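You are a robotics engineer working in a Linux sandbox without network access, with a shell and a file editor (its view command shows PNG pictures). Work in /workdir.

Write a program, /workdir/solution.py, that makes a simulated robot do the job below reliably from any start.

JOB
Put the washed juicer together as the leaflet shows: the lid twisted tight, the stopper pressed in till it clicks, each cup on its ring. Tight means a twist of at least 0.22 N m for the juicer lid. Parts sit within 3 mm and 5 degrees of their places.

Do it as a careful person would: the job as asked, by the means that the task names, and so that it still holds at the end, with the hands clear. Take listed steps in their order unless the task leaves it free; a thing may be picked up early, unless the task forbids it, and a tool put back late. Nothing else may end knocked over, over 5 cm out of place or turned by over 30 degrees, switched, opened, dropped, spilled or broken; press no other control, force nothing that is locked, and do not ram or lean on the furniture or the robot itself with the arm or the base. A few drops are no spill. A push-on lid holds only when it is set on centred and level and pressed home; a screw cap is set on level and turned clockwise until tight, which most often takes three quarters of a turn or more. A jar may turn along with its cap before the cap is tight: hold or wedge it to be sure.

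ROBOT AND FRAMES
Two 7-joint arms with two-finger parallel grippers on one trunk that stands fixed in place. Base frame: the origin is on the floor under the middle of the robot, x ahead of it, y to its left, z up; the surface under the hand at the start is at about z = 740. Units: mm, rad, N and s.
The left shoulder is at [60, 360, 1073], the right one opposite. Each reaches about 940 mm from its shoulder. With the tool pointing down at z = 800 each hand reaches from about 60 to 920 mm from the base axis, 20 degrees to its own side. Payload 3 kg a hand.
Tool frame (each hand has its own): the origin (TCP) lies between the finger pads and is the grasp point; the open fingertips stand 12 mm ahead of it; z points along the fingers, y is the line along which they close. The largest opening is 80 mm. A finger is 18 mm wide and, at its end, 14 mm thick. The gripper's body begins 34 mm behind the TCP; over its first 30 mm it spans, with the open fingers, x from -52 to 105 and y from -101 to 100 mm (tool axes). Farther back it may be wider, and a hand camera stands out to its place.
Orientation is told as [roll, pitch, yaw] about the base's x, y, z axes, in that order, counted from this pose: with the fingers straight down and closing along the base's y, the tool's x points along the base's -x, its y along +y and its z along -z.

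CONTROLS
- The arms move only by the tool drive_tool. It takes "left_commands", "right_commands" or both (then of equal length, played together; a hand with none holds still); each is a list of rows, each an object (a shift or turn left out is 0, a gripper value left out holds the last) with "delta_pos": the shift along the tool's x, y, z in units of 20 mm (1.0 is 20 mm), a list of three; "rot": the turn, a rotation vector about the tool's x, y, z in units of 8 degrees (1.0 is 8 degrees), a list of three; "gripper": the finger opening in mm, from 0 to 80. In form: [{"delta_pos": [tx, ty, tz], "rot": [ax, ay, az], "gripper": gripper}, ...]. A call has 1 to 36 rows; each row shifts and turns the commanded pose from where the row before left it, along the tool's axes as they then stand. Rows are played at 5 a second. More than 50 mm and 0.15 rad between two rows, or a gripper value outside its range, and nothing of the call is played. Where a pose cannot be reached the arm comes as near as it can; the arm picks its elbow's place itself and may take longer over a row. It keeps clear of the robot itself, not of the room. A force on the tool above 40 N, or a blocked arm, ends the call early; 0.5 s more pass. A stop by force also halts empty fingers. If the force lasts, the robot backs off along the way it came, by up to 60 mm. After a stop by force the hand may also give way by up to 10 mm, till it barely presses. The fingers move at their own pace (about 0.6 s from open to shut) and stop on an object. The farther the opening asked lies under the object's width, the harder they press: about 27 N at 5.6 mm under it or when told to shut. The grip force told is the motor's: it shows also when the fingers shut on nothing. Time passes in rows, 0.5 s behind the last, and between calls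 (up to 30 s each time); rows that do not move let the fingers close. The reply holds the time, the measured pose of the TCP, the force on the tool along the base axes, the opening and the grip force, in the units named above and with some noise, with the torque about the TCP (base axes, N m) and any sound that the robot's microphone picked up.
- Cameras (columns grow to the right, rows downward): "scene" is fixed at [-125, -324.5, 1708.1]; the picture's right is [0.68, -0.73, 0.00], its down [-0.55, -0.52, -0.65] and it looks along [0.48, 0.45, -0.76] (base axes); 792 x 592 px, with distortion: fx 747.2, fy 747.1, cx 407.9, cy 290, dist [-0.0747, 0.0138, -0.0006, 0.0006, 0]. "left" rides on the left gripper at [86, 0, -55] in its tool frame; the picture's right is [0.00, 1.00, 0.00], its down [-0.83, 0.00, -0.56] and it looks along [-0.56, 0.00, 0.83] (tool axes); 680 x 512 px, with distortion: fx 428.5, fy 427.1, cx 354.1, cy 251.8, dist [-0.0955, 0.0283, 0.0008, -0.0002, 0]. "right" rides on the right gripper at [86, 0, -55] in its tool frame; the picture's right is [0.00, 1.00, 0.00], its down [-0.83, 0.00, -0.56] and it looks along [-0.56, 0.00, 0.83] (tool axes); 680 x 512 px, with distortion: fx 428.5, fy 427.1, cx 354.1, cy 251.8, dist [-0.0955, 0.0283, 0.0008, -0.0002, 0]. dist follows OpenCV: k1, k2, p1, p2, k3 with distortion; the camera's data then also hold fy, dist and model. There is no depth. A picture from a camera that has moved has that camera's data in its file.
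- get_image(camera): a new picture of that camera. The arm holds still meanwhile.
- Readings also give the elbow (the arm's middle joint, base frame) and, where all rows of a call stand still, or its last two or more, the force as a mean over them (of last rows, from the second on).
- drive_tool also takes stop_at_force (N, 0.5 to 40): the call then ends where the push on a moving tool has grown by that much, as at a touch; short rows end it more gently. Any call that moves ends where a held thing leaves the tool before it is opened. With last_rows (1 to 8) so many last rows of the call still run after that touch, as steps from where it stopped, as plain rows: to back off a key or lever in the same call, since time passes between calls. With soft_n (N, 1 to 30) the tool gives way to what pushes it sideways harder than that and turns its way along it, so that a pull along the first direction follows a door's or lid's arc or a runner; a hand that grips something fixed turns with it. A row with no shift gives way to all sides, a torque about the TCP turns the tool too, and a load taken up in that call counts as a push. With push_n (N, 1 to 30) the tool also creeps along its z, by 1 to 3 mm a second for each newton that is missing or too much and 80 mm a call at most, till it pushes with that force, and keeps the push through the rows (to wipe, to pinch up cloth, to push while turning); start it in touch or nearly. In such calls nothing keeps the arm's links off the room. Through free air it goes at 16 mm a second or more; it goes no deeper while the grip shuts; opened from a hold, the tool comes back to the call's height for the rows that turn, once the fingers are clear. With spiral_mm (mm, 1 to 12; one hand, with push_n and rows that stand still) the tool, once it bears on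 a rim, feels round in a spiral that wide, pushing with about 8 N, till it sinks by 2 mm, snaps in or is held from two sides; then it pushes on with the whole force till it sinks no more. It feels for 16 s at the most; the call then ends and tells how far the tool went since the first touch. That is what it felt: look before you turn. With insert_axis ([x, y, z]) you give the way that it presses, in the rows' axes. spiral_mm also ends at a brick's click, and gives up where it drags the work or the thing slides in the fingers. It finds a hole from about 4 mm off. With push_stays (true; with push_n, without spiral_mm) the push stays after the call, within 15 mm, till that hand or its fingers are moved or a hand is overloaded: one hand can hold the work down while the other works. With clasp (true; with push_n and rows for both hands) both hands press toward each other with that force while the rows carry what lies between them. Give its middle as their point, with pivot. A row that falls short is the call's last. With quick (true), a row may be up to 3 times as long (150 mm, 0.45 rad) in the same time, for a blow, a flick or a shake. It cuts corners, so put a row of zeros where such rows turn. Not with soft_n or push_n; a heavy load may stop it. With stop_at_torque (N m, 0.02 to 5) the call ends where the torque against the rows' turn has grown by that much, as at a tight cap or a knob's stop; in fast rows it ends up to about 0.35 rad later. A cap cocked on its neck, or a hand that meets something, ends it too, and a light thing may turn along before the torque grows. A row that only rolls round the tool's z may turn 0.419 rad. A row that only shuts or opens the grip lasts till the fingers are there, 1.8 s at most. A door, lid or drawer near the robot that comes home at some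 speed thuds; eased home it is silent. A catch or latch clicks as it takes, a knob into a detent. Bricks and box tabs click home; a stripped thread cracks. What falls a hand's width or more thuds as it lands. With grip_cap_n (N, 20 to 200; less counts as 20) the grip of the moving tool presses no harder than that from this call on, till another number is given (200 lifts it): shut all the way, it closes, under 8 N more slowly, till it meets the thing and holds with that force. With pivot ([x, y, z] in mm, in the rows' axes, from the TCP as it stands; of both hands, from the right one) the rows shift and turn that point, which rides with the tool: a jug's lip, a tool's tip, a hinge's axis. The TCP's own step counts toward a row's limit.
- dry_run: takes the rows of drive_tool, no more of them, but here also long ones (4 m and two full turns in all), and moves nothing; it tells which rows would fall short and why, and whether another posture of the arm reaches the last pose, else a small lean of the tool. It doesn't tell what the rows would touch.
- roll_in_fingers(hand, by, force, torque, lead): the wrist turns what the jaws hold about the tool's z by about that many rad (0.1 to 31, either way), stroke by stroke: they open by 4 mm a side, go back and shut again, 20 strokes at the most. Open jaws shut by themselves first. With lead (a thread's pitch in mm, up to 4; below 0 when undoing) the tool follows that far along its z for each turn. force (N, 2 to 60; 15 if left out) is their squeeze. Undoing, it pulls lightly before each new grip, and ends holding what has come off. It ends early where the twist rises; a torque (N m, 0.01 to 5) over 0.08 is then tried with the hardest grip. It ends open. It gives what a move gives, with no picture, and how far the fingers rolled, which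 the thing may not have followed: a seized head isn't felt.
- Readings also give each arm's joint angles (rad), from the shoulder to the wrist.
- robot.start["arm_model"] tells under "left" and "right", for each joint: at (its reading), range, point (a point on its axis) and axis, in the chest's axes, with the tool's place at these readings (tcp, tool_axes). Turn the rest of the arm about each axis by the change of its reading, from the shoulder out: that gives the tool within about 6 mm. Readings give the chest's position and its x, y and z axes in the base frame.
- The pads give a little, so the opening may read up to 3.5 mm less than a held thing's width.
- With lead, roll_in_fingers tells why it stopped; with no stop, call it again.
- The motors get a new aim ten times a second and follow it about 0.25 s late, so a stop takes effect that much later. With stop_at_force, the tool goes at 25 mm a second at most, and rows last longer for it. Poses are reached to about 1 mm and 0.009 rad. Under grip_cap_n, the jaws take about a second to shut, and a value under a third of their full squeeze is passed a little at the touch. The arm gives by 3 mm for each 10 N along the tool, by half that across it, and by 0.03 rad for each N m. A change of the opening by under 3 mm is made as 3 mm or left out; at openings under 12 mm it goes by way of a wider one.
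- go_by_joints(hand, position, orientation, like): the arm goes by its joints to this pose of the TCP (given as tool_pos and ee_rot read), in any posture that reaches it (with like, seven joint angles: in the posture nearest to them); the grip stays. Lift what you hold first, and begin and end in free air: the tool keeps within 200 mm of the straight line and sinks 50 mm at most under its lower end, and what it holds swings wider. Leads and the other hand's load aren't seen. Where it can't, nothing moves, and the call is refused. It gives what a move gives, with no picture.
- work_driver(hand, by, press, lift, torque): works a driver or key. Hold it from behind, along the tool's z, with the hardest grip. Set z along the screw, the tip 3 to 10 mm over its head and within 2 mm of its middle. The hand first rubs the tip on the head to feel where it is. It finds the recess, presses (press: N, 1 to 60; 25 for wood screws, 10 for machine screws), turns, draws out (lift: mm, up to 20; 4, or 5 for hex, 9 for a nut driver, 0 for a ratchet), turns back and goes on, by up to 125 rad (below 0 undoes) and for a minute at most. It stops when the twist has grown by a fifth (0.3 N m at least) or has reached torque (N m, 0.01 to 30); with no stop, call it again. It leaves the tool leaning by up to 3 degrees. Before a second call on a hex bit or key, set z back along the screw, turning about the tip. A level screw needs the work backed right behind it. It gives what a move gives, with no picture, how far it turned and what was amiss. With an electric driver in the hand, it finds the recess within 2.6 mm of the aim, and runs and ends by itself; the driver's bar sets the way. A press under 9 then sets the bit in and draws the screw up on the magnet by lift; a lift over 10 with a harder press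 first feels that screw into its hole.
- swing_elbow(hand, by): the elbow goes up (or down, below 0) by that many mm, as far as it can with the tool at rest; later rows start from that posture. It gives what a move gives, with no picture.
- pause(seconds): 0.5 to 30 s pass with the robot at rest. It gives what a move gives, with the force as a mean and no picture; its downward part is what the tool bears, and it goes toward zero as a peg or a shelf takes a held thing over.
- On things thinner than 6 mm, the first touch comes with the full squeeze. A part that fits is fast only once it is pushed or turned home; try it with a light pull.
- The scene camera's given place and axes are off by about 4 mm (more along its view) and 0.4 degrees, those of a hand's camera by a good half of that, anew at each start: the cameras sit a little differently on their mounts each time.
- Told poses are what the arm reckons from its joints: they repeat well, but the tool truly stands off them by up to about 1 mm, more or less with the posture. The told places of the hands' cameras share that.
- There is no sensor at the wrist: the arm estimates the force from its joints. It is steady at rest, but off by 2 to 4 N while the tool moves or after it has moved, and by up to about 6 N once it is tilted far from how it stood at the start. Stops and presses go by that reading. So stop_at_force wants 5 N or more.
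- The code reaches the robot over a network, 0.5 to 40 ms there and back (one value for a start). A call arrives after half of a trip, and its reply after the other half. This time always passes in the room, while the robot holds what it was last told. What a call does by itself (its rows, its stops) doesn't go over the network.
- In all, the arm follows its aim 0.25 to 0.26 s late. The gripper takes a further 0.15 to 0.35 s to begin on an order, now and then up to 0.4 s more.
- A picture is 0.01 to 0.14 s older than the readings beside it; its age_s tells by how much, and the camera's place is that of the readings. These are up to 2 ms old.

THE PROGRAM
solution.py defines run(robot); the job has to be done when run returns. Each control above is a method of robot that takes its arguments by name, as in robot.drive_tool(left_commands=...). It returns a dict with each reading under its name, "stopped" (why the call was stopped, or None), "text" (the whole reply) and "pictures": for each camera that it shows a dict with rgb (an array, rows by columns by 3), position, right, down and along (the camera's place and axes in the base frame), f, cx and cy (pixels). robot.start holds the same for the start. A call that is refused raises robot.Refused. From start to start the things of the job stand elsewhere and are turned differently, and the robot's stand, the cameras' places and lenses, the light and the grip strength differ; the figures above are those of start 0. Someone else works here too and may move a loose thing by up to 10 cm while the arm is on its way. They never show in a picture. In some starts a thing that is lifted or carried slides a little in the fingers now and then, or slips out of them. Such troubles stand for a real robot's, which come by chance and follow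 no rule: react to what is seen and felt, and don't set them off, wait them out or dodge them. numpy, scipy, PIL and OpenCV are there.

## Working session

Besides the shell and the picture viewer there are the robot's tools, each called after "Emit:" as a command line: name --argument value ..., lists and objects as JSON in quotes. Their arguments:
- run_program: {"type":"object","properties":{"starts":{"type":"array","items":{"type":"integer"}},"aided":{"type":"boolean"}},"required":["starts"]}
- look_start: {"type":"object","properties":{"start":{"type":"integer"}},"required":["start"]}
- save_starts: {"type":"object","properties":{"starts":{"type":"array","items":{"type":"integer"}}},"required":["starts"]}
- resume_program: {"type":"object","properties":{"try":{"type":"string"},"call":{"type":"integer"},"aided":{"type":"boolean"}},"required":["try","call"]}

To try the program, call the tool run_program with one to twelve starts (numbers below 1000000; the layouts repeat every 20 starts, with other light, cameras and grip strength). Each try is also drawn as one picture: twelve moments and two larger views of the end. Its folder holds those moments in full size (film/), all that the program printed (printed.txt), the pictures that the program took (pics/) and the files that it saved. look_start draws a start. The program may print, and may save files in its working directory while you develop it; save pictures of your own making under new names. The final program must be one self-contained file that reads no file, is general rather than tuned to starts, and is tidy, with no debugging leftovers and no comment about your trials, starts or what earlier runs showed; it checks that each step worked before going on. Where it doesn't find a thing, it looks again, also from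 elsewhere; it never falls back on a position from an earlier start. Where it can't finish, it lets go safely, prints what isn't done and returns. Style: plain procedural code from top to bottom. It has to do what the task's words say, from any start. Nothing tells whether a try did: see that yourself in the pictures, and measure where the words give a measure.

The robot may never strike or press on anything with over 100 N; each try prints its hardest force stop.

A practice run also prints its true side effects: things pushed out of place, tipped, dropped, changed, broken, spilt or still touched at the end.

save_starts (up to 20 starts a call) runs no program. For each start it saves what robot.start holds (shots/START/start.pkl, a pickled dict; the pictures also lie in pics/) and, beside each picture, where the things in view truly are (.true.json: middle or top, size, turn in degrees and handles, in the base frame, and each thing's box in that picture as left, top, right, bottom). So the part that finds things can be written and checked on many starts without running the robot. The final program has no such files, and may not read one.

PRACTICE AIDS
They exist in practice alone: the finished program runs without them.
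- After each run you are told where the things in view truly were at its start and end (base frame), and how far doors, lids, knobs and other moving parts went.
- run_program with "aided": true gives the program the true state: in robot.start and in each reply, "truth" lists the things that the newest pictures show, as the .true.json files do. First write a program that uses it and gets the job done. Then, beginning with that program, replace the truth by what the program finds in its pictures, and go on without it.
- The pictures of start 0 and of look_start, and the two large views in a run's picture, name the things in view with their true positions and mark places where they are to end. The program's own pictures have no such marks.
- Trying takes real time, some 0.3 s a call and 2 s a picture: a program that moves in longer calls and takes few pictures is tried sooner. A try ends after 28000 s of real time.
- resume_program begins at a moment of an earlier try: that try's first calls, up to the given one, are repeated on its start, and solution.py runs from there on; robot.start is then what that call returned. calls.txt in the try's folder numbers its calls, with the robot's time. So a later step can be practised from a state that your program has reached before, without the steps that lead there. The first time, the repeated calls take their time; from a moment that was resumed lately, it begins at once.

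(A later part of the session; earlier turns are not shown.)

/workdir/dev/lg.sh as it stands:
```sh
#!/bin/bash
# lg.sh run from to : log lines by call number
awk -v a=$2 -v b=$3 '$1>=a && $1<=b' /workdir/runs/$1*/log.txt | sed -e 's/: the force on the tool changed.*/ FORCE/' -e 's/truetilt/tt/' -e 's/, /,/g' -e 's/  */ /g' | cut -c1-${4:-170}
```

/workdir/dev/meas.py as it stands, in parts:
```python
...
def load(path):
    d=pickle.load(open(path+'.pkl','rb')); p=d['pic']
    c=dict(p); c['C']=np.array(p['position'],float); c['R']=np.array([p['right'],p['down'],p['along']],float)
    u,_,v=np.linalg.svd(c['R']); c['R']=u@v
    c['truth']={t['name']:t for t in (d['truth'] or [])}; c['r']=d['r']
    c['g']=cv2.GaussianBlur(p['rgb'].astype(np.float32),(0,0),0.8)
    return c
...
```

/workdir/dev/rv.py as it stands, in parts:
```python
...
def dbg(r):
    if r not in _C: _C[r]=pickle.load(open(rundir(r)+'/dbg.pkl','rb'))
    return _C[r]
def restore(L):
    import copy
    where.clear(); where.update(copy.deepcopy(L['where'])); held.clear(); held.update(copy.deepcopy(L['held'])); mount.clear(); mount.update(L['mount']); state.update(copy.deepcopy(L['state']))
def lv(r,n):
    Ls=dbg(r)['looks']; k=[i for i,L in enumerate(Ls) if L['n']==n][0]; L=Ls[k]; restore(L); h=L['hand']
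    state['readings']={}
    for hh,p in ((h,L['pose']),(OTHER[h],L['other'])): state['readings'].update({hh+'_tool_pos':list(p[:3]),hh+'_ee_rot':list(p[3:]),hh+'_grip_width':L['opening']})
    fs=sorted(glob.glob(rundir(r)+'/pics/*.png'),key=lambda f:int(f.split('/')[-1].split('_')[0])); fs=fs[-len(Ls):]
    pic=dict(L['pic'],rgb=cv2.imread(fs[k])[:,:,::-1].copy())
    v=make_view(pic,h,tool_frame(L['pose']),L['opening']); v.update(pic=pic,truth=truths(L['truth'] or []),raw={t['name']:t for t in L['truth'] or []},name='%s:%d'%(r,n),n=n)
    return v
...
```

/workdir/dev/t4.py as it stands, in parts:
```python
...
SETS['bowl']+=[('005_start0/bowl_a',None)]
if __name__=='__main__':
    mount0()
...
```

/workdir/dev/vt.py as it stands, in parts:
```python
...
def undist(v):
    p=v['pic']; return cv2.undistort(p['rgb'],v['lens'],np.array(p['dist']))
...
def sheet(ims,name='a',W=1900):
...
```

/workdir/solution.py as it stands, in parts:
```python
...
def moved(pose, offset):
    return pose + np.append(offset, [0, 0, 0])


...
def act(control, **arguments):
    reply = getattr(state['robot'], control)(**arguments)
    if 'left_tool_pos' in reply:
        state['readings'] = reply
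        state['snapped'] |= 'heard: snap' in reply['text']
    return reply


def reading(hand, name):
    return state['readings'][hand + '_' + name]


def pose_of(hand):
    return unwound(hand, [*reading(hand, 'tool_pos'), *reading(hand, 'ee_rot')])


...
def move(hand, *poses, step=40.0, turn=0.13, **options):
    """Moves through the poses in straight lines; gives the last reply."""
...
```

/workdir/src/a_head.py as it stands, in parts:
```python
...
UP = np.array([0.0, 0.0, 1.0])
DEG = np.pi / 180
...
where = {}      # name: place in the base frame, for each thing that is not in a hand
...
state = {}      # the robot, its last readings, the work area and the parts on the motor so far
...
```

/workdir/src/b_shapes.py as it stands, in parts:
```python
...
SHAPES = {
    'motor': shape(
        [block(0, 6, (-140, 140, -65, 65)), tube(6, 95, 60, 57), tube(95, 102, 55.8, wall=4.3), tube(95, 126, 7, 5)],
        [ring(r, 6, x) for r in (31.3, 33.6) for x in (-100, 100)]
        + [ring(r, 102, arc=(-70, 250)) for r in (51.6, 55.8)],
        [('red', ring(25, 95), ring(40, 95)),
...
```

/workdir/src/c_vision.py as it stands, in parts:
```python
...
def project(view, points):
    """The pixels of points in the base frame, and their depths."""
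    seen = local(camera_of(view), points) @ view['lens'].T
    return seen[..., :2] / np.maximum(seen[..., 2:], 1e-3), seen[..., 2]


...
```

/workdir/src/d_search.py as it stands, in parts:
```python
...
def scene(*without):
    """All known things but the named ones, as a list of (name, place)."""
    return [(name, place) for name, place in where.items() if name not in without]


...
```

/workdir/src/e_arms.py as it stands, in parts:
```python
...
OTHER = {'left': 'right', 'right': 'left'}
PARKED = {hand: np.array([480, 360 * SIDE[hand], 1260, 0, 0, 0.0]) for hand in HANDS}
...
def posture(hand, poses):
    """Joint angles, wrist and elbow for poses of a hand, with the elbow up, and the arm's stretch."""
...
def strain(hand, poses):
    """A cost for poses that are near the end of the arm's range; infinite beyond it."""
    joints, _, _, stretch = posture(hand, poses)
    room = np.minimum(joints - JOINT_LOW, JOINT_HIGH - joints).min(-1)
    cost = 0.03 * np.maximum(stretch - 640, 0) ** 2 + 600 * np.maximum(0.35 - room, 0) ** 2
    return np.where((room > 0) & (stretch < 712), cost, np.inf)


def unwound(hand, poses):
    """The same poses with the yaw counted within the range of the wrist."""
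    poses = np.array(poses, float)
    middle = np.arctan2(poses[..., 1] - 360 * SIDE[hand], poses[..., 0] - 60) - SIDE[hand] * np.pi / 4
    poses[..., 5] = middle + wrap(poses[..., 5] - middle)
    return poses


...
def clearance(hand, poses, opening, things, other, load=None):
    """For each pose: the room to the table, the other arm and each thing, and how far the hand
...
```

```bash
cd /workdir; dev/lg.sh 020_start57 76 88 260 | grep -v '!!!'; echo; dev/lg.sh 020_start57 205 218 230| grep -v '!!!'
```

```text
 76 118.6 . l 1 [595.2,-7.6,875.2] [0.3,-0.1,-139.0] F [-0.7,1.0,-0.4] Tz 0.11 w 14.4 0.1 j3 0.895 
 77 121.6 . l 5 [594.6,-7.9,935.2] [0.3,-0.1,-139.0] F [-1.6,1.3,-0.7] Tz -0.12 w 14.4 0.2 j3 0.967 
 77 121.6 check_seated left bowl
 78 121.6 fit motor q 0.39 moved [-0.7,0.2,1.0] yaw -0.1 tilt 0.0 ERR [0.5,-0.6,1.0] yaw 0.0 tt 0 age 0
 78 121.6 fit bowl q 0.39 moved [0.5,0.0,0.3] yaw -0.2 tilt 0.6 ERR [-0.1,-0.6,0.3] yaw -0.2 tt 0 age 0
 78 121.6 ===== put_on seal cpu 116
 78 121.6 take seal ('left',0,0,0)
 78 121.6 reach_for seal left
 79 123.5 . l 1 [594.5,-7.9,934.9] [0.3,-0.1,-139.0] F [-1.6,1.2,-0.7] Tz -0.12 w 54.4 0.1 j3 0.967 
 79 123.5 travel left
 81 127.4 . l 15 [511.0,334.6,841.1] [0.1,0.7,-60.0] F [-1.0,0.1,0.2] Tz 0.05 w 54.4 0.1 j3 0.852 the left forearm leant on something,up to 20 N | stops so far: 1 | stopped in row 15 (left hand): the arm was blocked (forearm on something outside);
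 81 127.4 recover
 82 130.3 . l 5 [510.7,334.7,900.3] [0.1,0.7,-60.0] F [-0.8,0.4,-1.3] Tz -0.17 w 54.4 0.1 j3 1.103 the left forearm leant on something,up to 9 N | stops so far: 1
 82 130.3 move_on_table seal
 82 130.3 take seal ('left',10,0,0)
 82 130.3 reach_for seal left
 82 130.3 travel left
 84 132.7 . l 5 [515.5,322.8,845.8] [-0.2,10.3,-59.7] F [0.4,1.7,0.2] Tz -0.04 w 54.4 0.1 j3 0.901 the left forearm leant on something,up to 25 N | stops so far: 2 | stopped in row 5 (left hand): the arm was blocked; the commanded pose is now the m
 84 132.7 recover
 85 135.6 . l 5 [516.0,323.2,905.1] [-0.2,10.2,-59.7] F [-1.2,0.0,-0.9] Tz -0.08 w 54.4 0.1 j3 1.072 the left forearm leant on something,up to 14 N | stops so far: 2
 85 135.6 move_on_table seal
 85 135.6 take seal ('left',20,0,0)
 85 135.6 reach_for seal left
 85 135.6 travel left
 87 141.6 . l 20 [522.4,357.1,874.7] [0.2,19.6,60.4] F [-0.7,1.1,1.1] Tz -0.01 w 54.4 0.0 j3 0.721 the left forearm leant on something,up to 35 N | stops so far: 3 | stopped in row 20 (left hand): the arm was blocked (forearm on something outside);
 87 141.6 recover
 88 144.5 . l 5 [522.8,356.6,934.8] [0.2,19.5,60.4] F [-1.6,1.3,-0.8] Tz -0.14 w 54.4 0.0 j3 0.745 stops so far: 3
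 88 144.5 move_on_table seal
 88 144.5 take seal ('left',-20,0,0)
 88 144.5 reach_for seal left
 88 144.5 travel left

 206 312.8 . r 17 [437.0,-205.6,887.3] [-0.1,0.2,0.2] F [1.6,0.1,-0.5] Tz -0.18 w 44.5 0.0 j3 0.525 hardest press of base,trunk or arm so far: 40 N | stops so far: 5
 207 312.8 fit auger q 0.61 moved [-0.4,-0.4,-0.2] yaw 0.0 tilt 0.0 ERR [0.0,0.1,-0.2] yaw 0.0 tt 0 age 0
 208 314.9 . r 3 [436.8,-207.0,857.0] [0.3,-0.1,0.1] F [-0.7,0.5,0.2] Tz 0.05 w 44.5 0.0 j3 0.511 hardest press of base,trunk or arm so far: 40 N | stops so far: 5
 209 317.4 . r 10 [437.6,-207.3,812.0] [-0.2,0.2,-0.3] F [1.2,0.7,1.3] Tz 0.15 w 44.5 0.1 j3 0.394 hardest press of base,trunk or arm so far: 40 N | stops so far: 5
 210 317.4 fit auger q 0.55 moved [0.6,-0.1,-0.1] yaw 0.0 tilt 0.0 ERR [0.6,-0.0,-0.1] yaw 0.0 tt 0 age 0
 211 319.0 . r 2 [437.3,-207.3,812.0] [-0.2,0.2,-0.3] F [0.6,0.5,1.3] Tz 0.12 w 21.4 29.7 j3 0.393 hardest press of base,trunk or arm so far: 40 N | stops so far: 5
 212 320.2 . r 3 [437.0,-206.8,841.2] [0.0,0.0,-0.1] F [1.9,1.5,-1.3] Tz 0.07 w 21.4 29.3 j3 0.48 hardest press of base,trunk or arm so far: 40 N | stops so far: 5
 212 320.2 travel right
 214 321.7 . r 13 [436.7,-207.3,959.2] [0.1,-0.2,-0.1] F [1.7,0.5,-1.5] Tz 0.06 w 0.0 20.8 j3 0.531 hardest press of base,trunk or arm so far: 40 N | stops so far: 5 | stopped in row 4 (right hand): the held thing left the tool; t
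 215 323.7 recover
 216 326.6 . r 5 [436.2,-207.5,1019.2] [0.1,-0.2,-0.1] F [-0.5,-0.9,-0.8] Tz 0.04 w 0.0 20.7 j3 0.48 hardest press of base,trunk or arm so far: 40 N | stops so far: 5
 216 326.6 find auger
 217 328.0 . r 1 [436.1,-207.5,1019.2] [0.1,-0.2,-0.1] F [-0.5,-0.9,-0.6] Tz 0.05 w 80.0 0.1 j3 0.48 hardest press of base,trunk or arm so far: 40 N | stops so far: 5
 217 328.0 travel right
```

```bash
cd /workdir; dev/lg.sh 020_start42 56 135 130 | grep -v -E '!!!|travel|reach_for'; python - <<'EOF'
import pickle
d=pickle.load(open('/workdir/runs/020_start42/dbg.pkl','rb'))
last=None
for l in d['looks']:
    if 50<l['n']<140:
        x=[ (t['centre'],t['yaw'],t['tilt']) for t in l['truth'] if t['name']=='juicer bowl']
        if x!=last: print(l['n'],x)
        last=x
EOF
```

```text
 57 88.2 . l 20 [734.3,293.4,854.9] [0.2,0.2,22.3] F [-1.0,0.2,2.8] Tz 0.18 w 27.7 0.1 j3 0.202 
 58 88.2 fit bowl q 0.66 moved [0.8,1.0,-0.6] yaw 0.4 tilt 0.0 ERR [1.0,-0.6,-0.6] yaw 0.6 tt 0 age 0
 59 90.3 . l 3 [736.8,294.0,823.8] [-0.2,0.0,22.3] F [0.1,-2.1,3.4] Tz 0.22 w 27.7 0.1 j3 0.192 
 60 92.6 . l 9 [736.5,295.6,779.3] [-0.2,0.0,22.9] F [-0.7,0.9,2.1] Tz 0.12 w 27.7 0.0 j3 0.171 
 61 92.6 fit bowl q 0.62 moved [-0.4,-0.1,0.0] yaw 0.3 tilt 0.0 ERR [0.6,-0.7,0.0] yaw 0.9 tt 0 age 0
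 62 93.7 . l 1 [735.7,294.6,780.6] [-0.2,0.0,22.9] F [-0.4,1.5,1.5] Tz 0.11 w 27.7 0.1 j3 0.173 
 63 94.4 . l 1 [736.5,294.0,779.5] [0.3,0.3,22.9] F [0.8,3.2,1.1] Tz 0.05 w 27.7 0.1 j3 0.169 
 64 95.8 . l 2 [736.5,294.0,779.6] [0.2,0.3,22.8] F [0.7,3.2,1.1] Tz 0.03 w 2.8 31.8 j3 0.171 
 65 96.9 . l 3 [736.2,294.4,809.7] [0.2,-0.1,22.9] F [0.7,-1.1,1.3] Tz 0.04 w 2.8 32.3 j3 0.175 
 67 99.0 . l 13 [705.1,176.6,935.8] [0.2,-0.2,14.4] F [-1.2,1.8,3.1] Tz -0.01 w 0.0 24.8 j3 0.288 heard: thud | stopped in row 9 (
 68 101.0 recover
 69 104.0 . l 5 [705.2,176.4,995.7] [0.2,-0.1,14.4] F [-2.4,2.4,0.0] Tz -0.01 w 0.0 25.8 j3 0.298 
 69 104.0 find bowl
 70 105.5 . l 1 [705.3,176.4,995.7] [0.2,-0.1,14.4] F [-2.4,2.3,-0.1] Tz -0.01 w 80.1 0.0 j3 0.298 
 72 108.5 . l 12 [591.5,325.8,939.5] [0.1,-10.0,-45.0] F [-2.0,0.5,0.5] Tz 0.17 w 80.1 0.2 j3 0.337 
 75 111.1 . l 9 [549.4,224.0,940.5] [-0.1,-10.0,-0.0] F [-0.6,1.0,1.6] Tz -0.04 w 80.1 0.0 j3 0.375 
 78 113.7 . l 9 [592.6,122.7,939.5] [0.1,-10.0,45.0] F [-0.6,1.8,0.1] Tz -0.04 w 80.1 0.0 j3 0.337 
 79 113.7 search bowl q 0.60 [664.3,268.1] ERR [1.6,-0.6,-0.5] yaw 0.2 tt 0 age 0
 79 113.7 take bowl ('left',0,1,60)
 80 117.3 . l 1 [592.6,122.8,939.6] [0.1,-10.0,45.0] F [-0.6,1.8,0.2] Tz -0.05 w 28.3 0.1 j3 0.337 
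 82 120.7 . l 14 [682.0,311.3,854.7] [-0.1,-0.2,-22.9] F [0.5,0.3,0.4] Tz -0.02 w 28.3 0.1 j3 0.407 
 83 120.7 fit bowl q 0.56 moved [0.4,1.2,0.5] yaw 0.1 tilt 0.0 ERR [2.0,0.5,-0.0] yaw 0.3 tt 0 age 0
 84 122.8 . l 3 [682.9,314.5,823.6] [0.0,0.3,-22.8] F [0.1,1.4,1.0] Tz 0.08 w 28.3 0.0 j3 0.374 
 85 125.2 . l 9 [684.2,313.6,779.9] [-0.1,-0.2,-22.3] F [0.5,3.1,1.2] Tz 0.06 w 28.3 0.1 j3 0.333 
 86 125.2 fit bowl q 0.55 moved [0.5,-0.3,-1.2] yaw -1.2 tilt 0.0 ERR [2.6,0.3,-1.7] yaw -0.9 tt 0 age 0
 87 126.2 . l 1 [684.1,313.4,779.0] [0.0,0.3,-24.2] F [1.0,2.8,1.0] Tz 0.05 w 28.3 0.1 j3 0.337 
 88 127.7 . l 1 [685.1,312.4,780.9] [0.3,-0.1,-23.8] F [-0.8,0.9,2.6] Tz -0.01 w 28.3 0.1 j3 0.354 
 89 129.8 . l 2 [685.0,312.5,780.9] [0.0,-0.2,-23.9] F [-1.0,1.0,5.1] Tz -0.04 w 3.1 31.9 j3 0.358 
 90 131.1 . l 3 [684.7,312.9,808.2] [0.3,-0.1,-23.8] F [0.4,1.3,1.7] Tz 0.08 w 0.0 23.3 j3 0.377 stopped in row 3 (left hand): the
 91 133.1 recover
 92 136.0 . l 5 [684.8,313.2,868.0] [0.3,-0.1,-23.8] F [0.0,2.5,1.3] Tz -0.03 w 0.0 23.0 j3 0.424 
 92 136.0 find bowl
 93 137.6 . l 1 [684.8,313.2,868.0] [0.3,-0.1,-23.8] F [0.0,2.6,1.3] Tz -0.01 w 79.5 0.0 j3 0.424 
 95 139.6 . l 7 [563.0,372.2,939.6] [0.1,-10.0,-44.8] F [-1.0,0.6,0.9] Tz 0.11 w 79.5 0.0 j3 0.599 
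 98 142.2 . l 9 [568.7,269.0,940.7] [-0.1,0.0,0.1] F [-0.2,1.7,-0.3] Tz 0.07 w 79.5 0.0 j3 0.618 
 101 144.7 . l 9 [563.3,167.3,939.8] [0.0,-10.1,44.8] F [-1.3,0.4,1.1] Tz 0.21 w 79.5 0.0 j3 0.571 
 102 144.7 search bowl q 0.63 [667.2,270.1] ERR [1.6,-0.6,-1.1] yaw -0.3 tt 0 age 0
 102 144.7 take bowl ('left',0,1,60)
 103 148.6 . l 1 [563.3,167.4,939.8] [0.0,-10.1,44.8] F [-1.4,0.3,1.0] Tz 0.2 w 28.0 0.1 j3 0.571 
 105 151.9 . l 14 [685.6,315.5,854.1] [0.0,0.3,-22.4] F [0.5,1.2,2.5] Tz 0.1 w 28.0 0.0 j3 0.595 
 106 151.9 fit bowl q 0.50 moved [0.5,0.7,1.0] yaw 0.0 tilt 0.0 ERR [2.1,0.1,-0.0] yaw -0.3 tt 0 age 0
 107 154.1 . l 3 [685.4,314.8,823.8] [-0.2,-0.2,-22.3] F [0.2,0.6,2.0] Tz 0.07 w 28.0 0.0 j3 0.557 
 108 156.4 . l 9 [686.5,315.4,778.9] [0.4,0.2,-22.2] F [0.3,2.7,3.0] Tz 0.26 w 28.0 0.0 j3 0.49 
 109 156.4 fit bowl q 0.55 moved [0.9,-0.4,-0.5] yaw -1.0 tilt 0.0 ERR [3.0,-0.2,-1.6] yaw -1.3 tt 0 age 0
 110 157.5 . l 1 [687.3,315.2,778.8] [-0.2,-0.2,-23.3] F [-1.3,2.2,3.0] Tz 0.22 w 28.0 0.1 j3 0.501 
 111 158.2 . l 1 [688.1,314.6,778.5] [-0.2,-0.2,-23.2] F [-0.8,1.7,2.8] Tz 0.1 w 28.0 0.0 j3 0.499 
 112 159.5 . l 2 [688.1,314.9,778.4] [-0.2,0.3,-23.3] F [0.2,1.3,2.0] Tz 0.1 w 3.1 32.1 j3 0.499 
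 113 160.8 . l 3 [687.7,314.2,808.9] [0.1,-0.3,-23.2] F [0.0,1.2,1.4] Tz -0.02 w 0.0 25.3 j3 0.527 stopped in row 3 (left hand): t
 114 162.8 recover
 115 165.8 . l 5 [687.1,314.3,869.4] [0.1,-0.3,-23.3] F [0.5,1.2,-0.1] Tz -0.03 w 0.0 24.9 j3 0.59 
 115 165.8 find bowl
 116 167.3 . l 1 [687.1,314.4,869.2] [0.1,-0.2,-23.3] F [0.5,1.3,0.0] Tz -0.04 w 79.8 0.1 j3 0.59 
 118 169.3 . l 7 [566.4,372.2,938.5] [0.0,-10.2,-44.9] F [0.4,0.6,-0.5] Tz 0.05 w 79.8 0.0 j3 0.965 
 121 172.0 . l 9 [573.3,269.2,941.0] [0.3,0.2,0.0] F [-1.1,1.1,1.5] Tz 0.09 w 79.8 0.0 j3 0.878 
 124 174.5 . l 9 [566.7,168.0,940.1] [-0.3,-10.0,45.1] F [-2.4,0.7,1.1] Tz 0.1 w 79.8 0.0 j3 0.752 
 125 174.5 search bowl q 0.60 [670.3,270.4] ERR [1.4,-0.8,-0.8] yaw -0.0 tt 0 age 0
 125 174.5 take bowl ('left',0,1,60)
 126 178.2 . l 1 [567.0,168.3,940.1] [-0.3,-10.0,45.1] F [-1.7,0.7,1.0] Tz 0.06 w 28.0 0.0 j3 0.752 
 128 181.4 . l 13 [684.3,316.3,854.5] [-0.1,0.0,-16.9] F [-0.2,1.8,2.2] Tz 0.11 w 28.0 0.1 j3 0.724 
 129 181.4 fit bowl q 0.56 moved [0.4,0.7,0.2] yaw 0.5 tilt 0.0 ERR [1.8,-0.1,-0.5] yaw 0.5 tt 0 age 0
 130 183.5 . l 3 [683.7,317.5,823.7] [-0.1,0.0,-16.9] F [1.1,0.1,2.1] Tz 0.09 w 28.0 0.1 j3 0.677 
 131 185.8 . l 9 [684.7,317.0,780.2] [-0.1,0.1,-16.4] F [-0.4,1.0,1.7] Tz 0.1 w 28.0 0.1 j3 0.628 
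 132 185.8 fit bowl q 0.56 moved [0.7,0.9,-0.4] yaw 0.0 tilt 0.0 ERR [2.5,0.7,-1.1] yaw 0.5 tt 0 age 0
 133 186.9 . l 1 [685.3,317.7,779.2] [0.3,-0.1,-16.4] F [-0.2,0.6,1.2] Tz 0.17 w 28.0 0.0 j3 0.621 
 134 187.6 . l 1 [685.0,319.3,779.5] [-0.1,0.0,-16.4] F [-0.5,-0.1,1.3] Tz 0.14 w 28.0 0.0 j3 0.627 
 135 188.9 . l 2 [685.0,319.3,779.4] [-0.2,0.0,-16.4] F [-0.7,-0.2,1.3] Tz 0.13 w 3.4 31.8 j3 0.627 
52 [([713.0, 341.0, 765.0], -68.0, 0)]
73 [([659.0, 271.0, 765.0], -83.0, 0)]
96 [([662.0, 273.0, 765.0], -82.0, 0)]
119 [([665.0, 273.0, 765.0], -77.0, 0)]
139 [([656.0, 63.0, 919.0], -88.0, 1)]
```

```bash
cd /workdir; dev/lg.sh 020_start57 1 125 400 | grep ' \. l' | awk '{for(i=1;i<=NF;i++) if($i=="j3") j=$(i+1); print $1,$5,$6,$7,j}' | awk 'NR%1==0' | head -75 | column -c 200; ls runs/020_start57 | head; sed -n 80,83p runs/020_start57/calls.txt | cut -c1-600; grep -l swing_elbow dev/*.py
```

```text
calls.txt
dbg.pkl
film
film.png
log.txt
pics
printed.txt
solution.py
80 123.5 s dry_run
81 127.4 s drive_tool
82 130.3 s drive_tool
83 130.9 s dry_runbash: column: command not found
```

```bash
cd /workdir; dev/lg.sh 020_start57 1 112 400 | grep ' \. l' | awk '{for(i=1;i<=NF;i++) if($i=="j3") j=$(i+1); printf "%s n%s %s %s %s\n", $1,$5,$6,$7,j}' | head -48
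```

```text
4 n12 [560.4,329.9,1084.7] [0.1,0.2,69.7] 0.187
7 n12 [640.2,340.5,1085.2] [0.1,-0.2,0.2] 0.157
10 n5 [638.9,340.0,1085.1] [0.1,22.1,0.3] 0.155
13 n7 [451.6,340.1,1085.2] [-0.3,28.0,-0.4] 0.145
16 n8 [449.5,118.4,1083.8] [0.5,28.1,0.5] 0.367
19 n7 [640.0,121.5,1086.0] [-0.5,22.0,-0.4] 0.309
22 n5 [639.4,119.8,1084.1] [0.2,0.3,-0.1] 0.3
25 n15 [559.6,259.4,1085.6] [0.5,0.0,-89.6] 0.22
28 n19 [480.8,360.6,1259.7] [-0.1,-0.1,-0.1] 0.229
55 n1 [481.0,360.9,1259.7] [-0.1,-0.1,-0.2] 0.227
57 n21 [722.5,204.3,854.3] [0.2,0.0,35.7] 0.33
59 n2 [723.4,204.5,825.1] [0.2,0.0,35.7] 0.339
60 n10 [722.7,204.6,779.9] [-0.2,-0.1,35.7] 0.309
62 n1 [723.8,205.3,779.8] [0.0,0.4,36.5] 0.309
63 n1 [724.7,206.6,779.9] [0.1,-0.2,36.6] 0.302
64 n2 [724.4,206.2,780.1] [0.1,-0.2,36.6] 0.302
65 n3 [723.9,205.8,809.9] [-0.3,0.3,36.0] 0.325
67 n29 [596.2,-7.0,934.5] [0.0,0.1,-139.5] 0.963
69 n1 [595.3,-7.8,935.8] [-0.3,0.6,-139.8] 0.962
70 n10 [595.0,-7.4,889.6] [-0.2,0.6,-139.8] 0.897
72 n1 [595.4,-8.1,889.5] [0.1,-0.1,-139.3] 0.901
73 n1 [595.1,-7.9,888.7] [0.3,0.5,-139.3] 0.895
74 n3 [595.3,-7.5,881.8] [0.1,0.0,-139.0] 0.888
75 n4 [595.2,-7.6,875.2] [0.3,-0.1,-139.0] 0.895
76 n1 [595.2,-7.6,875.2] [0.3,-0.1,-139.0] 0.895
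77 n5 [594.6,-7.9,935.2] [0.3,-0.1,-139.0] 0.967
79 n1 [594.5,-7.9,934.9] [0.3,-0.1,-139.0] 0.967
81 n15 [511.0,334.6,841.1] [0.1,0.7,-60.0] 0.852
82 n5 [510.7,334.7,900.3] [0.1,0.7,-60.0] 1.103
84 n5 [515.5,322.8,845.8] [-0.2,10.3,-59.7] 0.901
85 n5 [516.0,323.2,905.1] [-0.2,10.2,-59.7] 1.072
87 n20 [522.4,357.1,874.7] [0.2,19.6,60.4] 0.721
88 n5 [522.8,356.6,934.8] [0.2,19.5,60.4] 0.745
90 n25 [509.0,359.1,831.0] [-0.2,-20.2,-90.1] 0.538
92 n3 [508.9,347.9,802.9] [0.1,-19.7,-89.7] 0.529
93 n10 [510.1,331.0,762.8] [0.1,-19.9,-90.6] 0.508
95 n1 [510.9,331.1,762.3] [0.3,-19.9,-90.7] 0.447
96 n1 [508.7,333.3,761.1] [0.3,-19.9,-90.3] 0.452
97 n2 [508.6,333.5,761.0] [0.0,-20.3,-90.2] 0.452
98 n3 [509.4,333.0,789.9] [-0.3,-19.9,-90.0] 0.454
100 n21 [514.7,-132.7,805.8] [0.0,-20.6,0.2] -0.223
102 n3 [510.7,-132.0,772.1] [0.4,-20.1,-0.4] -0.223
103 n8 [510.7,-132.8,760.0] [0.0,-19.8,-0.3] -0.216
104 n3 [510.8,-133.0,759.8] [0.0,-19.8,-0.3] -0.216
105 n1 [510.7,-132.9,759.8] [-0.3,-20.2,-0.2] -0.225
106 n4 [510.6,-132.8,805.7] [-0.3,-20.2,-0.2] -0.216
109 n28 [479.2,358.9,1022.0] [0.1,0.1,0.1] -0.489
110 n5 [478.6,358.4,1082.5] [0.1,0.1,0.1] -0.443
```

```bash
cd /workdir; dev/lg.sh 020_start44 322 332 150 | grep -v '!!!'; cd dev; cat > t12.py <<'EOF'
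from rv import *
import copy
s=dbg('020_start44')['snaps']['press_stopper']; restore(s)
print({k:v[:3,3].round(1).tolist() for k,v in where.items() if k in('gate','stopper','bowl','lid','motor')}, state['area'])
for hand,name in (('left','stopper'),('right','gate')):
    inward = (where['bowl'] - where[name])[:2, 3]
    pose = unwound(hand, [*where[name][:3, 3]+(SHAPES[name]['height']+12)*UP, 0, -15 * DEG, np.arctan2(inward[1], inward[0])])
    print(hand,pose.round(2),strain(hand,pose[None]),posture(hand,pose)[0].round(2))
    r,b=clearance(hand,pose[None],0,scene(),PARKED[OTHER[hand]]); print(dict(zip(['table','other']+[n for n,_ in scene()],r[0].round())),b)
EOF
python t12.py
```

```text
 322 459.2 dry run refused left [[519.3,227.5,1257.9,0.0,0.0,-0.0],[519.3,227.5,1257.9,0.0,-0.3,-1.6],[557.2,93.8,1257.9,0.0,-0.3,-1.6],[557.2,93.8,91
 323 459.2 dry run refused left [[480.0,200.0,1257.9,0.0,0.0,-0.0],[480.0,200.0,1257.9,0.0,-0.3,-1.6],[557.2,93.8,1257.9,0.0,-0.3,-1.6],[557.2,93.8,91
 324 459.2 dry run refused left [[480.0,200.0,1257.9,0.0,0.0,-0.0],[480.0,200.0,1257.9,0.0,-0.3,-1.6],[557.2,93.8,1257.9,0.0,-0.3,-1.6],[557.2,93.8,91
 325 459.2 dry run refused left [[420.8,227.5,1257.9,0.0,0.0,-0.0],[420.8,227.5,1257.9,0.0,-0.3,-1.6],[557.2,93.8,1257.9,0.0,-0.3,-1.6],[557.2,93.8,91
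 326 459.2 dry run refused left [[420.8,227.5,1257.9,0.0,0.0,-0.0],[420.8,227.5,1257.9,0.0,-0.3,-1.6],[557.2,93.8,1257.9,0.0,-0.3,-1.6],[557.2,93.8,91
 327 459.2 dry run refused left [[481.5,361.1,1175.9,0.0,0.0,-0.0],[557.2,93.8,1175.9,0.0,-0.3,-1.6],[557.2,93.8,915.9,0.0,-0.3,-1.6]]
 328 459.2 dry run refused left [[481.5,361.1,1175.9,0.0,0.0,-0.0],[519.3,227.5,1175.9,0.0,0.0,-0.0],[519.3,227.5,1175.9,0.0,-0.3,-1.6],[557.2,93.8,11
 329 459.2 dry run refused left [[481.5,361.1,1175.9,0.0,0.0,-0.0],[519.3,227.5,1175.9,0.0,0.0,-0.0],[519.3,227.5,1175.9,0.0,-0.3,-1.6],[557.2,93.8,11
 330 459.2 dry run refused left [[481.5,361.1,1175.9,0.0,0.0,-0.0],[480.0,200.0,1175.9,0.0,0.0,-0.0],[480.0,200.0,1175.9,0.0,-0.3,-1.6],[557.2,93.8,11
 331 459.2 dry run refused left [[481.5,361.1,1175.9,0.0,0.0,-0.0],[480.0,200.0,1175.9,0.0,0.0,-0.0],[480.0,200.0,1175.9,0.0,-0.3,-1.6],[557.2,93.8,11
 331 459.2 recover
 332 464.0 . r 5 [556.4,99.2,982.6] [0.4,-14.9,238.9] F [0.2,1.7,-2.5] Tz -0.07 w 37.6 0.0 j3 0.262 
 332 464.0 touch_top left stopper
 332 464.0 travel left
{'motor': [556.0, 13.2, 740.0], 'bowl': [557.0, 9.4, 835.0], 'lid': [555.7, 12.8, 875.0], 'gate': [555.0, -69.0, 848.0], 'stopper': [557.2, 99.4, 853.0]} (np.float64(490.5107442816207), np.float64(-510.06453579752144), np.float64(993.3550882068142))
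left [ 5.5716e+02  9.9420e+01  8.8900e+02  0.0000e+00 -2.6000e-01 -1.5700e+00] [0.] [ 0.46  0.28  0.    2.24  0.46  0.55 -1.51]
{'table': np.float64(136.0), 'other': np.float64(404.0), 'motor': np.float64(32.0), 'leaflet': np.float64(31.0), 'block': np.float64(166.0), 'hopper': np.float64(488.0), 'pulp cup': np.float64(431.0), 'pusher': np.float64(300.0), 'juice cup': np.float64(293.0), 'bowl': np.float64(12.0), 'seal': np.float64(68.0), 'cage': np.float64(31.0), 'strainer': np.float64(31.0), 'auger': np.float64(32.0), 'lid': np.float64(21.0), 'gate': np.float64(133.0), 'stopper': np.float64(-1.0)} [0.]
right [ 5.5504e+02 -6.9010e+01  8.9200e+02  0.0000e+00 -2.6000e-01  1.5500e+00] [0.] [ 0.51  0.3   0.    2.21  0.45  0.54 -1.41]
{'table': np.float64(139.0), 'other': np.float64(376.0), 'motor': np.float64(33.0), 'leaflet': np.float64(31.0), 'block': np.float64(155.0), 'hopper': np.float64(253.0), 'pulp cup': np.float64(204.0), 'pusher': np.float64(137.0), 'juice cup': np.float64(494.0), 'bowl': np.float64(15.0), 'seal': np.float64(65.0), 'cage': np.float64(24.0), 'strainer': np.float64(30.0), 'auger': np.float64(30.0), 'lid': np.float64(16.0), 'gate': np.float64(-1.0), 'stopper': np.float64(140.0)} [0.]
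```

```bash
cd /workdir; cat src/[a-e]_*.py > solution.py; cat >> solution.py <<'EOF'
def run(robot):
    state.update(robot=robot, readings=robot.start, area=(470, -470, 900), built=['motor'], failed=[], lost={}, snapped=False)
    def show(tag,h='left'):
        j=reading(h,'joint angles'); print(tag,'yaw %.0f'%(pose_of(h)[5]/DEG),'j3 %.2f j5 %.2f j7 %.2f'%(j[2],j[4],j[6]),'model j7 %.2f'%posture(h,pose_of(h))[0][6],np.round(reading(h,'elbow')).tolist(),pose_of(h)[:3].round(1).tolist(),'t',state['readings']['time'])
    move('right',PARKED['right'])
    p=np.array([560,100,1060,0,0,0.]); move('left',p); show('start')
    act('swing_elbow',hand='left',by=300); show('swing'); print(state['readings']['text'][-200:])
    for yaw in (-60,-90,-110,-130,-145):
        p[5]=yaw*DEG; move('left',p); show('turn')
    act('swing_elbow',hand='left',by=300); show('swing'); print(state['readings']['text'][-200:])
    for i in range(2): move('left',moved(p,-30*UP),p); show('updown')
    p[5]=-90*DEG; move('left',p); show('back')
    act('swing_elbow',hand='left',by=300); show('swing')
    for yaw in (0,90,120,140,160,175):
        p[5]=yaw*DEG; move('left',p); show('turn')
    p[5]=0; move('left',p); show('back')
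    act('swing_elbow',hand='left',by=300); show('swing')
    for y in (200,330):
        p[1]=y; move('left',p); show('move')
    act('swing_elbow',hand='left',by=300); show('swing')
EOF
```

```text
(no output)
```

Emit:
run_program --starts '[44]' --aided true

```text
start 44: the program ran to its end; ended at 35 s after 24 calls; force stops 0; side effects: none; picture: runs/021_start44/film.png
truly, at the start (base frame, mm): juicer motor middle [557.0, 13.0, 803.0], turned -91.0 degrees; juicer bowl middle [644.0, 291.0, 765.0], turned -80.0 degrees; shaft seal middle [343.0, -13.0, 746.0], turned -55.0 degrees; sweeper cage middle [499.0, 254.0, 767.0], turned 69.0 degrees; juice strainer middle [479.0, 406.0, 772.0], turned 130.0 degrees; juicer auger middle [413.0, -139.0, 777.0], turned -95.0 degrees; feed hopper middle [624.0, -441.0, 762.0], turned -54.0 degrees; food pusher middle [415.0, -221.0, 784.0], turned -75.0 degrees; pulp gate middle [441.0, 125.0, 756.0], turned 94.0 degrees; juice cup middle [792.0, 436.0, 778.0], turned 165.0 degrees; pulp cup middle [450.0, -375.0, 778.0], turned 176.0 degrees; juicer lid middle [592.0, -271.0, 787.0], turned 84.0 degrees; spout stopper middle [595.0, -171.0, 752.0], turned 141.0 degrees; juicer leaflet middle [832.0, -55.0, 873.0], turned -78.0 degrees; stopper block middle [435.0, 0.0, 749.0], turned -90.0 degrees
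truly, at the end (base frame, mm): juicer motor middle [557.0, 13.0, 803.0], turned -91.0 degrees; juicer bowl middle [644.0, 291.0, 765.0], turned -80.0 degrees; shaft seal middle [343.0, -13.0, 746.0], turned -55.0 degrees; sweeper cage middle [499.0, 254.0, 767.0], turned 69.0 degrees; juice strainer middle [479.0, 406.0, 772.0], turned 130.0 degrees; juicer auger middle [413.0, -139.0, 777.0], turned -95.0 degrees; feed hopper middle [624.0, -441.0, 762.0], turned -54.0 degrees; food pusher middle [415.0, -221.0, 784.0], turned -75.0 degrees; pulp gate middle [441.0, 125.0, 756.0], turned 94.0 degrees; juice cup middle [792.0, 436.0, 778.0], turned 165.0 degrees; pulp cup middle [450.0, -375.0, 778.0], turned 176.0 degrees; juicer lid middle [592.0, -271.0, 787.0], turned 84.0 degrees; spout stopper middle [595.0, -171.0, 752.0], turned 141.0 degrees; stopper block middle [435.0, 0.0, 749.0], turned -90.0 degrees; juicer leaflet middle [832.0, -55.0, 873.0], turned -78.0 degrees
072.8]
chest axes: [[1.0, 0.0, 0.0], [0.0, 1.0, 0.0], [0.0, 0.0, 1.0]]
turn yaw -60 j3 0.29 j5 -0.02 j7 -0.56 model j7 -0.57 [153.0, 318.0, 1383.0] [560.9, 100.0, 1060.1] t 7.0
turn yaw -90 j3 0.31 j5 -0.02 j7 -1.08 model j7 -1.09 [150.0, 318.0, 1384.0] [559.3, 99.7, 1060.5] t 8.5
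turn yaw -110 j3 0.31 j5 -0.02 j7 -1.42 model j7 -1.44 [152.0, 318.0, 1384.0] [559.9, 100.2, 1059.4] t 9.7
turn yaw -130 j3 0.32 j5 -0.03 j7 -1.77 model j7 -1.79 [151.0, 318.0, 1384.0] [560.1, 100.6, 1060.2] t 10.8
turn yaw -145 j3 0.33 j5 -0.02 j7 -2.04 model j7 -2.05 [153.0, 318.0, 1383.0] [560.4, 99.8, 1060.0] t 11.8
swing yaw -145 j3 0.33 j5 -0.02 j7 -2.03 model j7 -2.05 [153.0, 318.0, 1383.0] [560.3, 99.6, 1060.1] t 12.6
oint angles: [0.131, -0.426, -0.101, 2.021, -0.042, 1.545, 0.038]
right_elbow: [5.9, -376.0, 1395.0]
chest position: [-0.0, 0.0, 1072.8]
chest axes: [[1.0, 0.0, 0.0], [0.0, 1.0, 0.0], [0.0, 0.0, 1.0]]
updown yaw -145 j3 0.33 j5 -0.02 j7 -2.04 model j7 -2.06 [153.0, 318.0, 1383.0] [560.4, 99.8, 1059.8] t 13.8
updown yaw -145 j3 0.33 j5 -0.03 j7 -2.03 model j7 -2.05 [151.0, 319.0, 1384.0] [559.4, 100.4, 1060.0] t 14.9
back yaw -90 j3 0.30 j5 -0.02 j7 -1.07 model j7 -1.08 [151.0, 318.0, 1384.0] [559.9, 99.5, 1060.3] t 17.1
swing yaw -90 j3 0.30 j5 -0.02 j7 -1.07 model j7 -1.09 [152.0, 318.0, 1384.0] [559.9, 99.4, 1060.1] t 17.9
turn yaw 0 j3 0.26 j5 -0.02 j7 0.50 model j7 0.48 [152.0, 317.0, 1384.0] [559.9, 99.3, 1060.1] t 21.0
turn yaw 90 j3 0.22 j5 -0.02 j7 2.06 model j7 2.05 [151.0, 317.0, 1384.0] [560.0, 100.2, 1060.2] t 24.2
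turn yaw -240 j3 -1.65 j5 0.85 j7 2.01 model j7 -3.71 [82.0, 119.0, 1292.0] [560.3, 100.2, 1060.3] t 28.4
turn yaw -223 j3 -2.02 j5 1.45 j7 2.07 model j7 -3.41 [124.0, 41.0, 1097.0] [560.0, 100.0, 1059.8] t 29.8
turn yaw -222 j3 -2.10 j5 1.55 j7 2.07 model j7 -3.40 [140.0, 44.0, 1066.0] [559.8, 99.8, 1060.0] t 30.5
turn yaw -222 j3 -2.10 j5 1.55 j7 2.07 model j7 -3.40 [141.0, 44.0, 1067.0] [559.8, 99.9, 1060.1] t 31.3
back yaw -222 j3 -2.10 j5 1.55 j7 2.07 model j7 -3.40 [141.0, 44.0, 1067.0] [559.8, 99.9, 1060.1] t 32.0
swing yaw -222 j3 -2.08 j5 1.53 j7 2.07 model j7 -3.40 [138.0, 43.0, 1072.0] [559.9, 99.8, 1060.0] t 32.9
move yaw -222 j3 -2.08 j5 1.53 j7 2.07 model j7 -3.40 [138.0, 43.0, 1072.0] [559.9, 99.9, 1060.0] t 33.6
move yaw -222 j3 -2.08 j5 1.53 j7 2.07 model j7 -3.40 [138.0, 43.0, 1072.0] [559.9, 99.9, 1060.0] t 34.4
swing yaw -222 j3 -2.08 j5 1.53 j7 2.07 model j7 -3.40 [138.0, 43.0, 1072.0] [559.9, 99.9, 1060.0] t 35.2
```

```bash
cd /workdir; cat src/[a-e]_*.py > solution.py; cat >> solution.py <<'EOF'
def run(robot):
    state.update(robot=robot, readings=robot.start, area=(470, -470, 900), built=['motor'], failed=[], lost={}, snapped=False)
    def show(tag,h='left'):
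        j=reading(h,'joint angles'); P=posture(h,pose_of(h)); print(tag,np.round(j,2).tolist(),'model',P[0].round(2).tolist(),np.round(reading(h,'elbow')).tolist(),P[2].round().tolist(),pose_of(h)[:3].round(1).tolist())
    act('pause',seconds=0.5); show('start')
    act('swing_elbow',hand='left',by=300); show('swing')
    move('left',np.array([511,334,960,0,0,-1.])); show('over')
    act('swing_elbow',hand='left',by=300); show('swing')
    move('left',np.array([511,334,840,0,0,-1.])); show('down')
    move('left',np.array([511,334,1000,0,0,-1.])); show('up')
    for i in range(3):
        move('left',np.array([595,-8,1000,0,0,-2.43])); show('there')
        move('left',np.array([511,334,1000,0,0,-1.])); show('back')
EOF
```

```text
(no output)
```

Emit:
resume_program --try "020_start57" --call 79

```text
start 57: the program ran to its end; ended at 149 s after 12 calls; force stops 0; side effects: none; picture: runs/022_start57/film.png
truly, at the start (base frame, mm): juicer motor middle [626.0, -43.0, 803.0], turned 100.0 degrees; juicer bowl middle [691.0, 247.0, 765.0], turned -84.0 degrees; shaft seal middle [508.0, 333.0, 746.0], turned -140.0 degrees; sweeper cage middle [559.0, 217.0, 767.0], turned 86.0 degrees; juice strainer middle [450.0, 119.0, 772.0], turned -86.0 degrees; juicer auger middle [437.0, -207.0, 777.0], turned 110.0 degrees; feed hopper middle [861.0, -362.0, 762.0], turned 70.0 degrees; food pusher middle [412.0, -5.0, 784.0], turned -86.0 degrees; pulp gate middle [418.0, -103.0, 756.0], turned -102.0 degrees; juice cup middle [573.0, 447.0, 778.0], turned -120.0 degrees; pulp cup middle [454.0, -382.0, 778.0], turned 178.0 degrees; juicer lid middle [591.0, -349.0, 787.0], turned -6.0 degrees; spout stopper middle [437.0, 218.0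, 752.0], turned -64.0 degrees; stopper block middle [485.0, 0.0, 749.0], turned -90.0 degrees; juicer leaflet middle [907.0, -4.0, 873.0], turned -83.0 degrees
truly, at the end (base frame, mm): juicer motor middle [626.0, -43.0, 803.0], turned 100.0 degrees; juicer bowl middle [631.0, -45.0, 860.0], turned 100.0 degrees; shaft seal middle [508.0, 333.0, 746.0], turned -140.0 degrees; sweeper cage middle [559.0, 217.0, 767.0], turned 86.0 degrees; juice strainer middle [450.0, 119.0, 772.0], turned -86.0 degrees; juicer auger middle [437.0, -207.0, 777.0], turned 110.0 degrees; feed hopper middle [861.0, -362.0, 762.0], turned 70.0 degrees; food pusher middle [412.0, -5.0, 784.0], turned -86.0 degrees; pulp gate middle [418.0, -103.0, 756.0], turned -102.0 degrees; juice cup middle [573.0, 447.0, 778.0], turned -120.0 degrees; pulp cup middle [454.0, -382.0, 778.0], turned 178.0 degrees; juicer lid middle [591.0, -349.0, 787.0], turned -6.0 degrees; spout stopper middle [437.0, 218.0, 752.0], turned -64.0 degrees; stopper block middle [485.0, 0.0, 749.0], turned -90.0 degrees
start [-0.22, 0.7, 0.97, 1.78, -0.67, 1.02, -1.42] model [0.6, 0.45, 0.0, 1.81, 0.0, 0.88, -1.83] [309.0, 346.0, 1284.0] [234.0, 240.0, 1322.0] [594.5, -8.1, 934.8]
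swing [0.25, 0.48, 0.39, 1.8, -0.23, 0.9, -1.68] model [0.6, 0.45, 0.0, 1.81, -0.0, 0.88, -1.82] [260.0, 276.0, 1317.0] [234.0, 240.0, 1322.0] [595.0, -8.5, 935.1]
over [-0.06, -0.11, 0.12, 2.52, 0.02, 0.74, -0.96] model [0.06, -0.11, -0.0, 2.52, 0.01, 0.74, -0.95] [106.0, 353.0, 1396.0] [106.0, 357.0, 1396.0] [511.8, 334.6, 959.8]
swing [-0.06, -0.11, 0.12, 2.52, 0.02, 0.74, -0.96] model [0.06, -0.11, -0.0, 2.52, -0.0, 0.74, -0.95] [106.0, 353.0, 1396.0] [106.0, 357.0, 1396.0] [511.7, 334.6, 959.9]
down [-0.06, 0.18, 0.11, 2.56, -0.06, 0.4, -0.9] model [0.06, 0.18, 0.0, 2.56, -0.01, 0.4, -0.93] [199.0, 359.0, 1369.0] [198.0, 352.0, 1369.0] [511.9, 333.7, 840.7]
up [-0.06, -0.2, 0.11, 2.49, 0.04, 0.84, -0.98] model [0.05, -0.19, -0.0, 2.49, 0.01, 0.84, -0.96] [79.0, 352.0, 1399.0] [80.0, 359.0, 1399.0] [510.0, 334.6, 999.0]
there [0.27, 0.41, 0.38, 1.74, -0.18, 1.04, -1.71] model [0.6, 0.38, 0.0, 1.74, -0.01, 1.03, -1.82] [241.0, 279.0, 1333.0] [220.0, 250.0, 1335.0] [597.3, -7.8, 997.5]
back [-0.05, -0.19, 0.1, 2.49, 0.04, 0.84, -0.98] model [0.05, -0.19, -0.0, 2.49, 0.01, 0.84, -0.96] [81.0, 353.0, 1399.0] [81.0, 359.0, 1399.0] [510.6, 334.9, 999.1]
there [0.27, 0.4, 0.38, 1.74, -0.18, 1.03, -1.72] model [0.6, 0.38, 0.0, 1.75, -0.01, 1.02, -1.82] [239.0, 279.0, 1334.0] [219.0, 251.0, 1337.0] [596.3, -7.7, 997.7]
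back [-0.04, -0.19, 0.1, 2.48, 0.03, 0.86, -0.96] model [0.06, -0.19, -0.0, 2.48, 0.01, 0.85, -0.95] [81.0, 353.0, 1399.0] [81.0, 359.0, 1399.0] [510.5, 333.8, 999.7]
there [0.27, 0.39, 0.38, 1.75, -0.18, 1.02, -1.72] model [0.61, 0.37, 0.0, 1.76, -0.01, 1.01, -1.83] [237.0, 279.0, 1335.0] [217.0, 251.0, 1338.0] [594.4, -8.5, 998.2]
back [-0.04, -0.2, 0.1, 2.49, 0.03, 0.85, -0.96] model [0.06, -0.2, -0.0, 2.49, 0.01, 0.85, -0.94] [79.0, 353.0, 1399.0] [79.0, 359.0, 1399.0] [509.0, 333.6, 1000.2]
```

```bash
cd /workdir/dev; sed -n 1,200p vt.py | cut -c1-220 | head -60; cat t10.py
```

```text
import sys, glob, pickle, time, os
import numpy as np, cv2
exec(''.join(open(f).read() for f in sorted(glob.glob('/workdir/src/[a-d]_*.py'))), globals())
FULL={'motor':'juicer motor','leaflet':'juicer leaflet','block':'stopper block','hopper':'feed hopper','bowl':'juicer bowl','seal':'shaft seal','gate':'pulp gate','stopper':'spout stopper','auger':'juicer auger','cage':'
def true_place(n,t):
    T=upright([t['centre'][0],t['centre'][1],t['foot_top_z'][0]],t['yaw']*DEG)
    if n=='bowl': T[:3,3]=carry(T,np.array([2.7,3.3,0]))
    return T
def truths(T):
    if isinstance(T,list): T={t['name']:t for t in T}
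    return {n:true_place(n,T[f]) for n,f in FULL.items() if f in T}
def loadview(path,hand=None,told=False):
    d=pickle.load(open(path+'.pkl','rb')); p=d['pic']; r=d['r'] or {}
    C=np.array(p['position'],float); R=np.array([p['right'],p['down'],p['along']],float); u,_,v=np.linalg.svd(R); cam=frame(C,(u@v).T)
    if hand is None:
        hand=min(HANDS,key=lambda h:np.linalg.norm(np.array(r[h+'_tool_pos'])-C))
    if hand+'_tool_pos' in r and not told: tool=tool_frame(np.array(list(r[hand+'_tool_pos'])+list(r[hand+'_ee_rot'])))
    else: tool=cam@np.linalg.inv(LENS)
    v=make_view(p,hand,tool,r.get(hand+'_grip_width',80)); v['pic']=p; v['truth']=truths(d['truth'] or []); v['name']=path.split('/')[-1]; v['told']=cam; v['r']=r
    return v
def undist(v):
    p=v['pic']; return cv2.undistort(p['rgb'],v['lens'],np.array(p['dist']))
def draw(v,group,others=[],size=460,edges=True,gain=0.7,full=False):
    m=expected(v,group,others,np.zeros(3)); im=(255*(undist(v)/255.)**gain).astype(np.uint8)[:,:,::-1]
    pts=m['pixels']
    if len(pts)==0 or full: lo=np.zeros(2,int); hi=v['size']
    else: lo=np.maximum(pts.min(0)-14,0).astype(int); hi=np.minimum(pts.max(0)+14,v['size']).astype(int)
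    k=size/max(hi-lo)
    im=cv2.resize(im[lo[1]:hi[1],lo[0]:hi[0]],None,fx=k,fy=k,interpolation=cv2.INTER_CUBIC)
    if edges:
        for p in ((v['points']-lo+.5)*k).astype(int):
            if 0<=p[0]<im.shape[1] and 0<=p[1]<im.shape[0]: im[p[1],p[0]]=(255,255,0)
    if len(pts):
        ap=misses(m,np.zeros((1,6)))[1][0]/m['slack']
        for p,a in zip((pts-lo+.5)*k-.5,ap): cv2.circle(im,(int(p[0]*8),int(p[1]*8)),9,(0,255,0) if a<1.2 else (255,0,255),-1,cv2.LINE_AA,3)
    im=im[::-1,::-1].copy(); cv2.putText(im,v['name'],(3,14),0,0.5,(0,255,255),1)
    return im
def sheet(ims,name='a',W=1900):
    rows=[];cur=[];w=0
    for i in ims:
        if w+i.shape[1]>W and cur: rows.append(cur);cur=[];w=0
        cur.append(i);w+=i.shape[1]
    rows.append(cur)
    W=max(sum(i.shape[1] for i in r) for r in rows)
    out=np.zeros((sum(max(i.shape[0] for i in r) for r in rows),W,3),np.uint8);y=0
    for r in rows:
        x=0
        for i in r: out[y:y+i.shape[0],x:x+i.shape[1]]=i;x+=i.shape[1]
        y+=max(i.shape[0] for i in r)
    cv2.imwrite('/workdir/pics/'+name+'.png',out)
def mount0():
    m=pickle.load(open('/workdir/dev/mount0.pkl','rb'))
    for h in HANDS:
        a=np.array([m[h[0]+str(i)] for i in range(6)]); mount[h]=frame(a[:3],Rotation.from_rotvec(-a[3:]/1000).as_matrix())
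from rv import *
ims=[]
for n,name in ((339,'hopper'),(342,'hopper'),(353,'hopper'),(360,'hopper'),(369,'pusher'),(380,'pusher'),(397,'pulp cup'),(422,'juice cup')):
    v=lv('019',n)
    ims+=[show(v,name,470,v['truth'][name])]
sheet(ims)
```

```bash
cd /workdir/dev; export OMP_NUM_THREADS=1 OPENBLAS_NUM_THREADS=1; cat > t12.py <<'EOF'
from rv import *
def crop(v,p,half=70,size=400):
    px,d=project(v,np.array([p],float)); r=int(half*v['lens'][0,0]/d[0]); x,y=px[0].astype(int)
    im=(255*(undist(v)/255.)**0.7).astype(np.uint8)[:,:,::-1]; im=cv2.getRectSubPix(im,(2*r,2*r),(float(x),float(y))); im=cv2.resize(im,(size,size),interpolation=cv2.INTER_CUBIC)[::-1,::-1].copy(); cv2.putText(im,v['name'],(3,14),0,0.5,(0,255,255),1); return im
if __name__=='__main__':
    ims=[]
    Ls=[l['n'] for l in dbg('020_start57')['looks'] if 215<l['n']<230]; print(Ls)
    for n in Ls[:3]:
        v=lv('020_start57',n); t=v['raw']['juicer auger']; ims.append(crop(v,t['centre']))
    print(t)
    for n in (56,59,71,272,275):
        v=lv('020_start45',n); t=v['raw']['pulp gate']; ims.append(crop(v,t['centre'],35))
    print(t)
    sheet(ims,W=1600)
EOF
python t12.py
```

```text
[220, 223, 226]
{'name': 'juicer auger', 'centre': [422.0, -284.0, 767.0], 'size': [58.0, 58.0, 74.0], 'yaw': 135.0, 'tilt': 78, 'foot_top_z': [724.0, 811.0]}
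{'name': 'pulp gate', 'centre': [453.0, -147.0, 753.0], 'size': [10.0, 27.0, 32.0], 'yaw': 36.0, 'tilt': 90, 'foot_top_z': [740.0, 767.0]}
```

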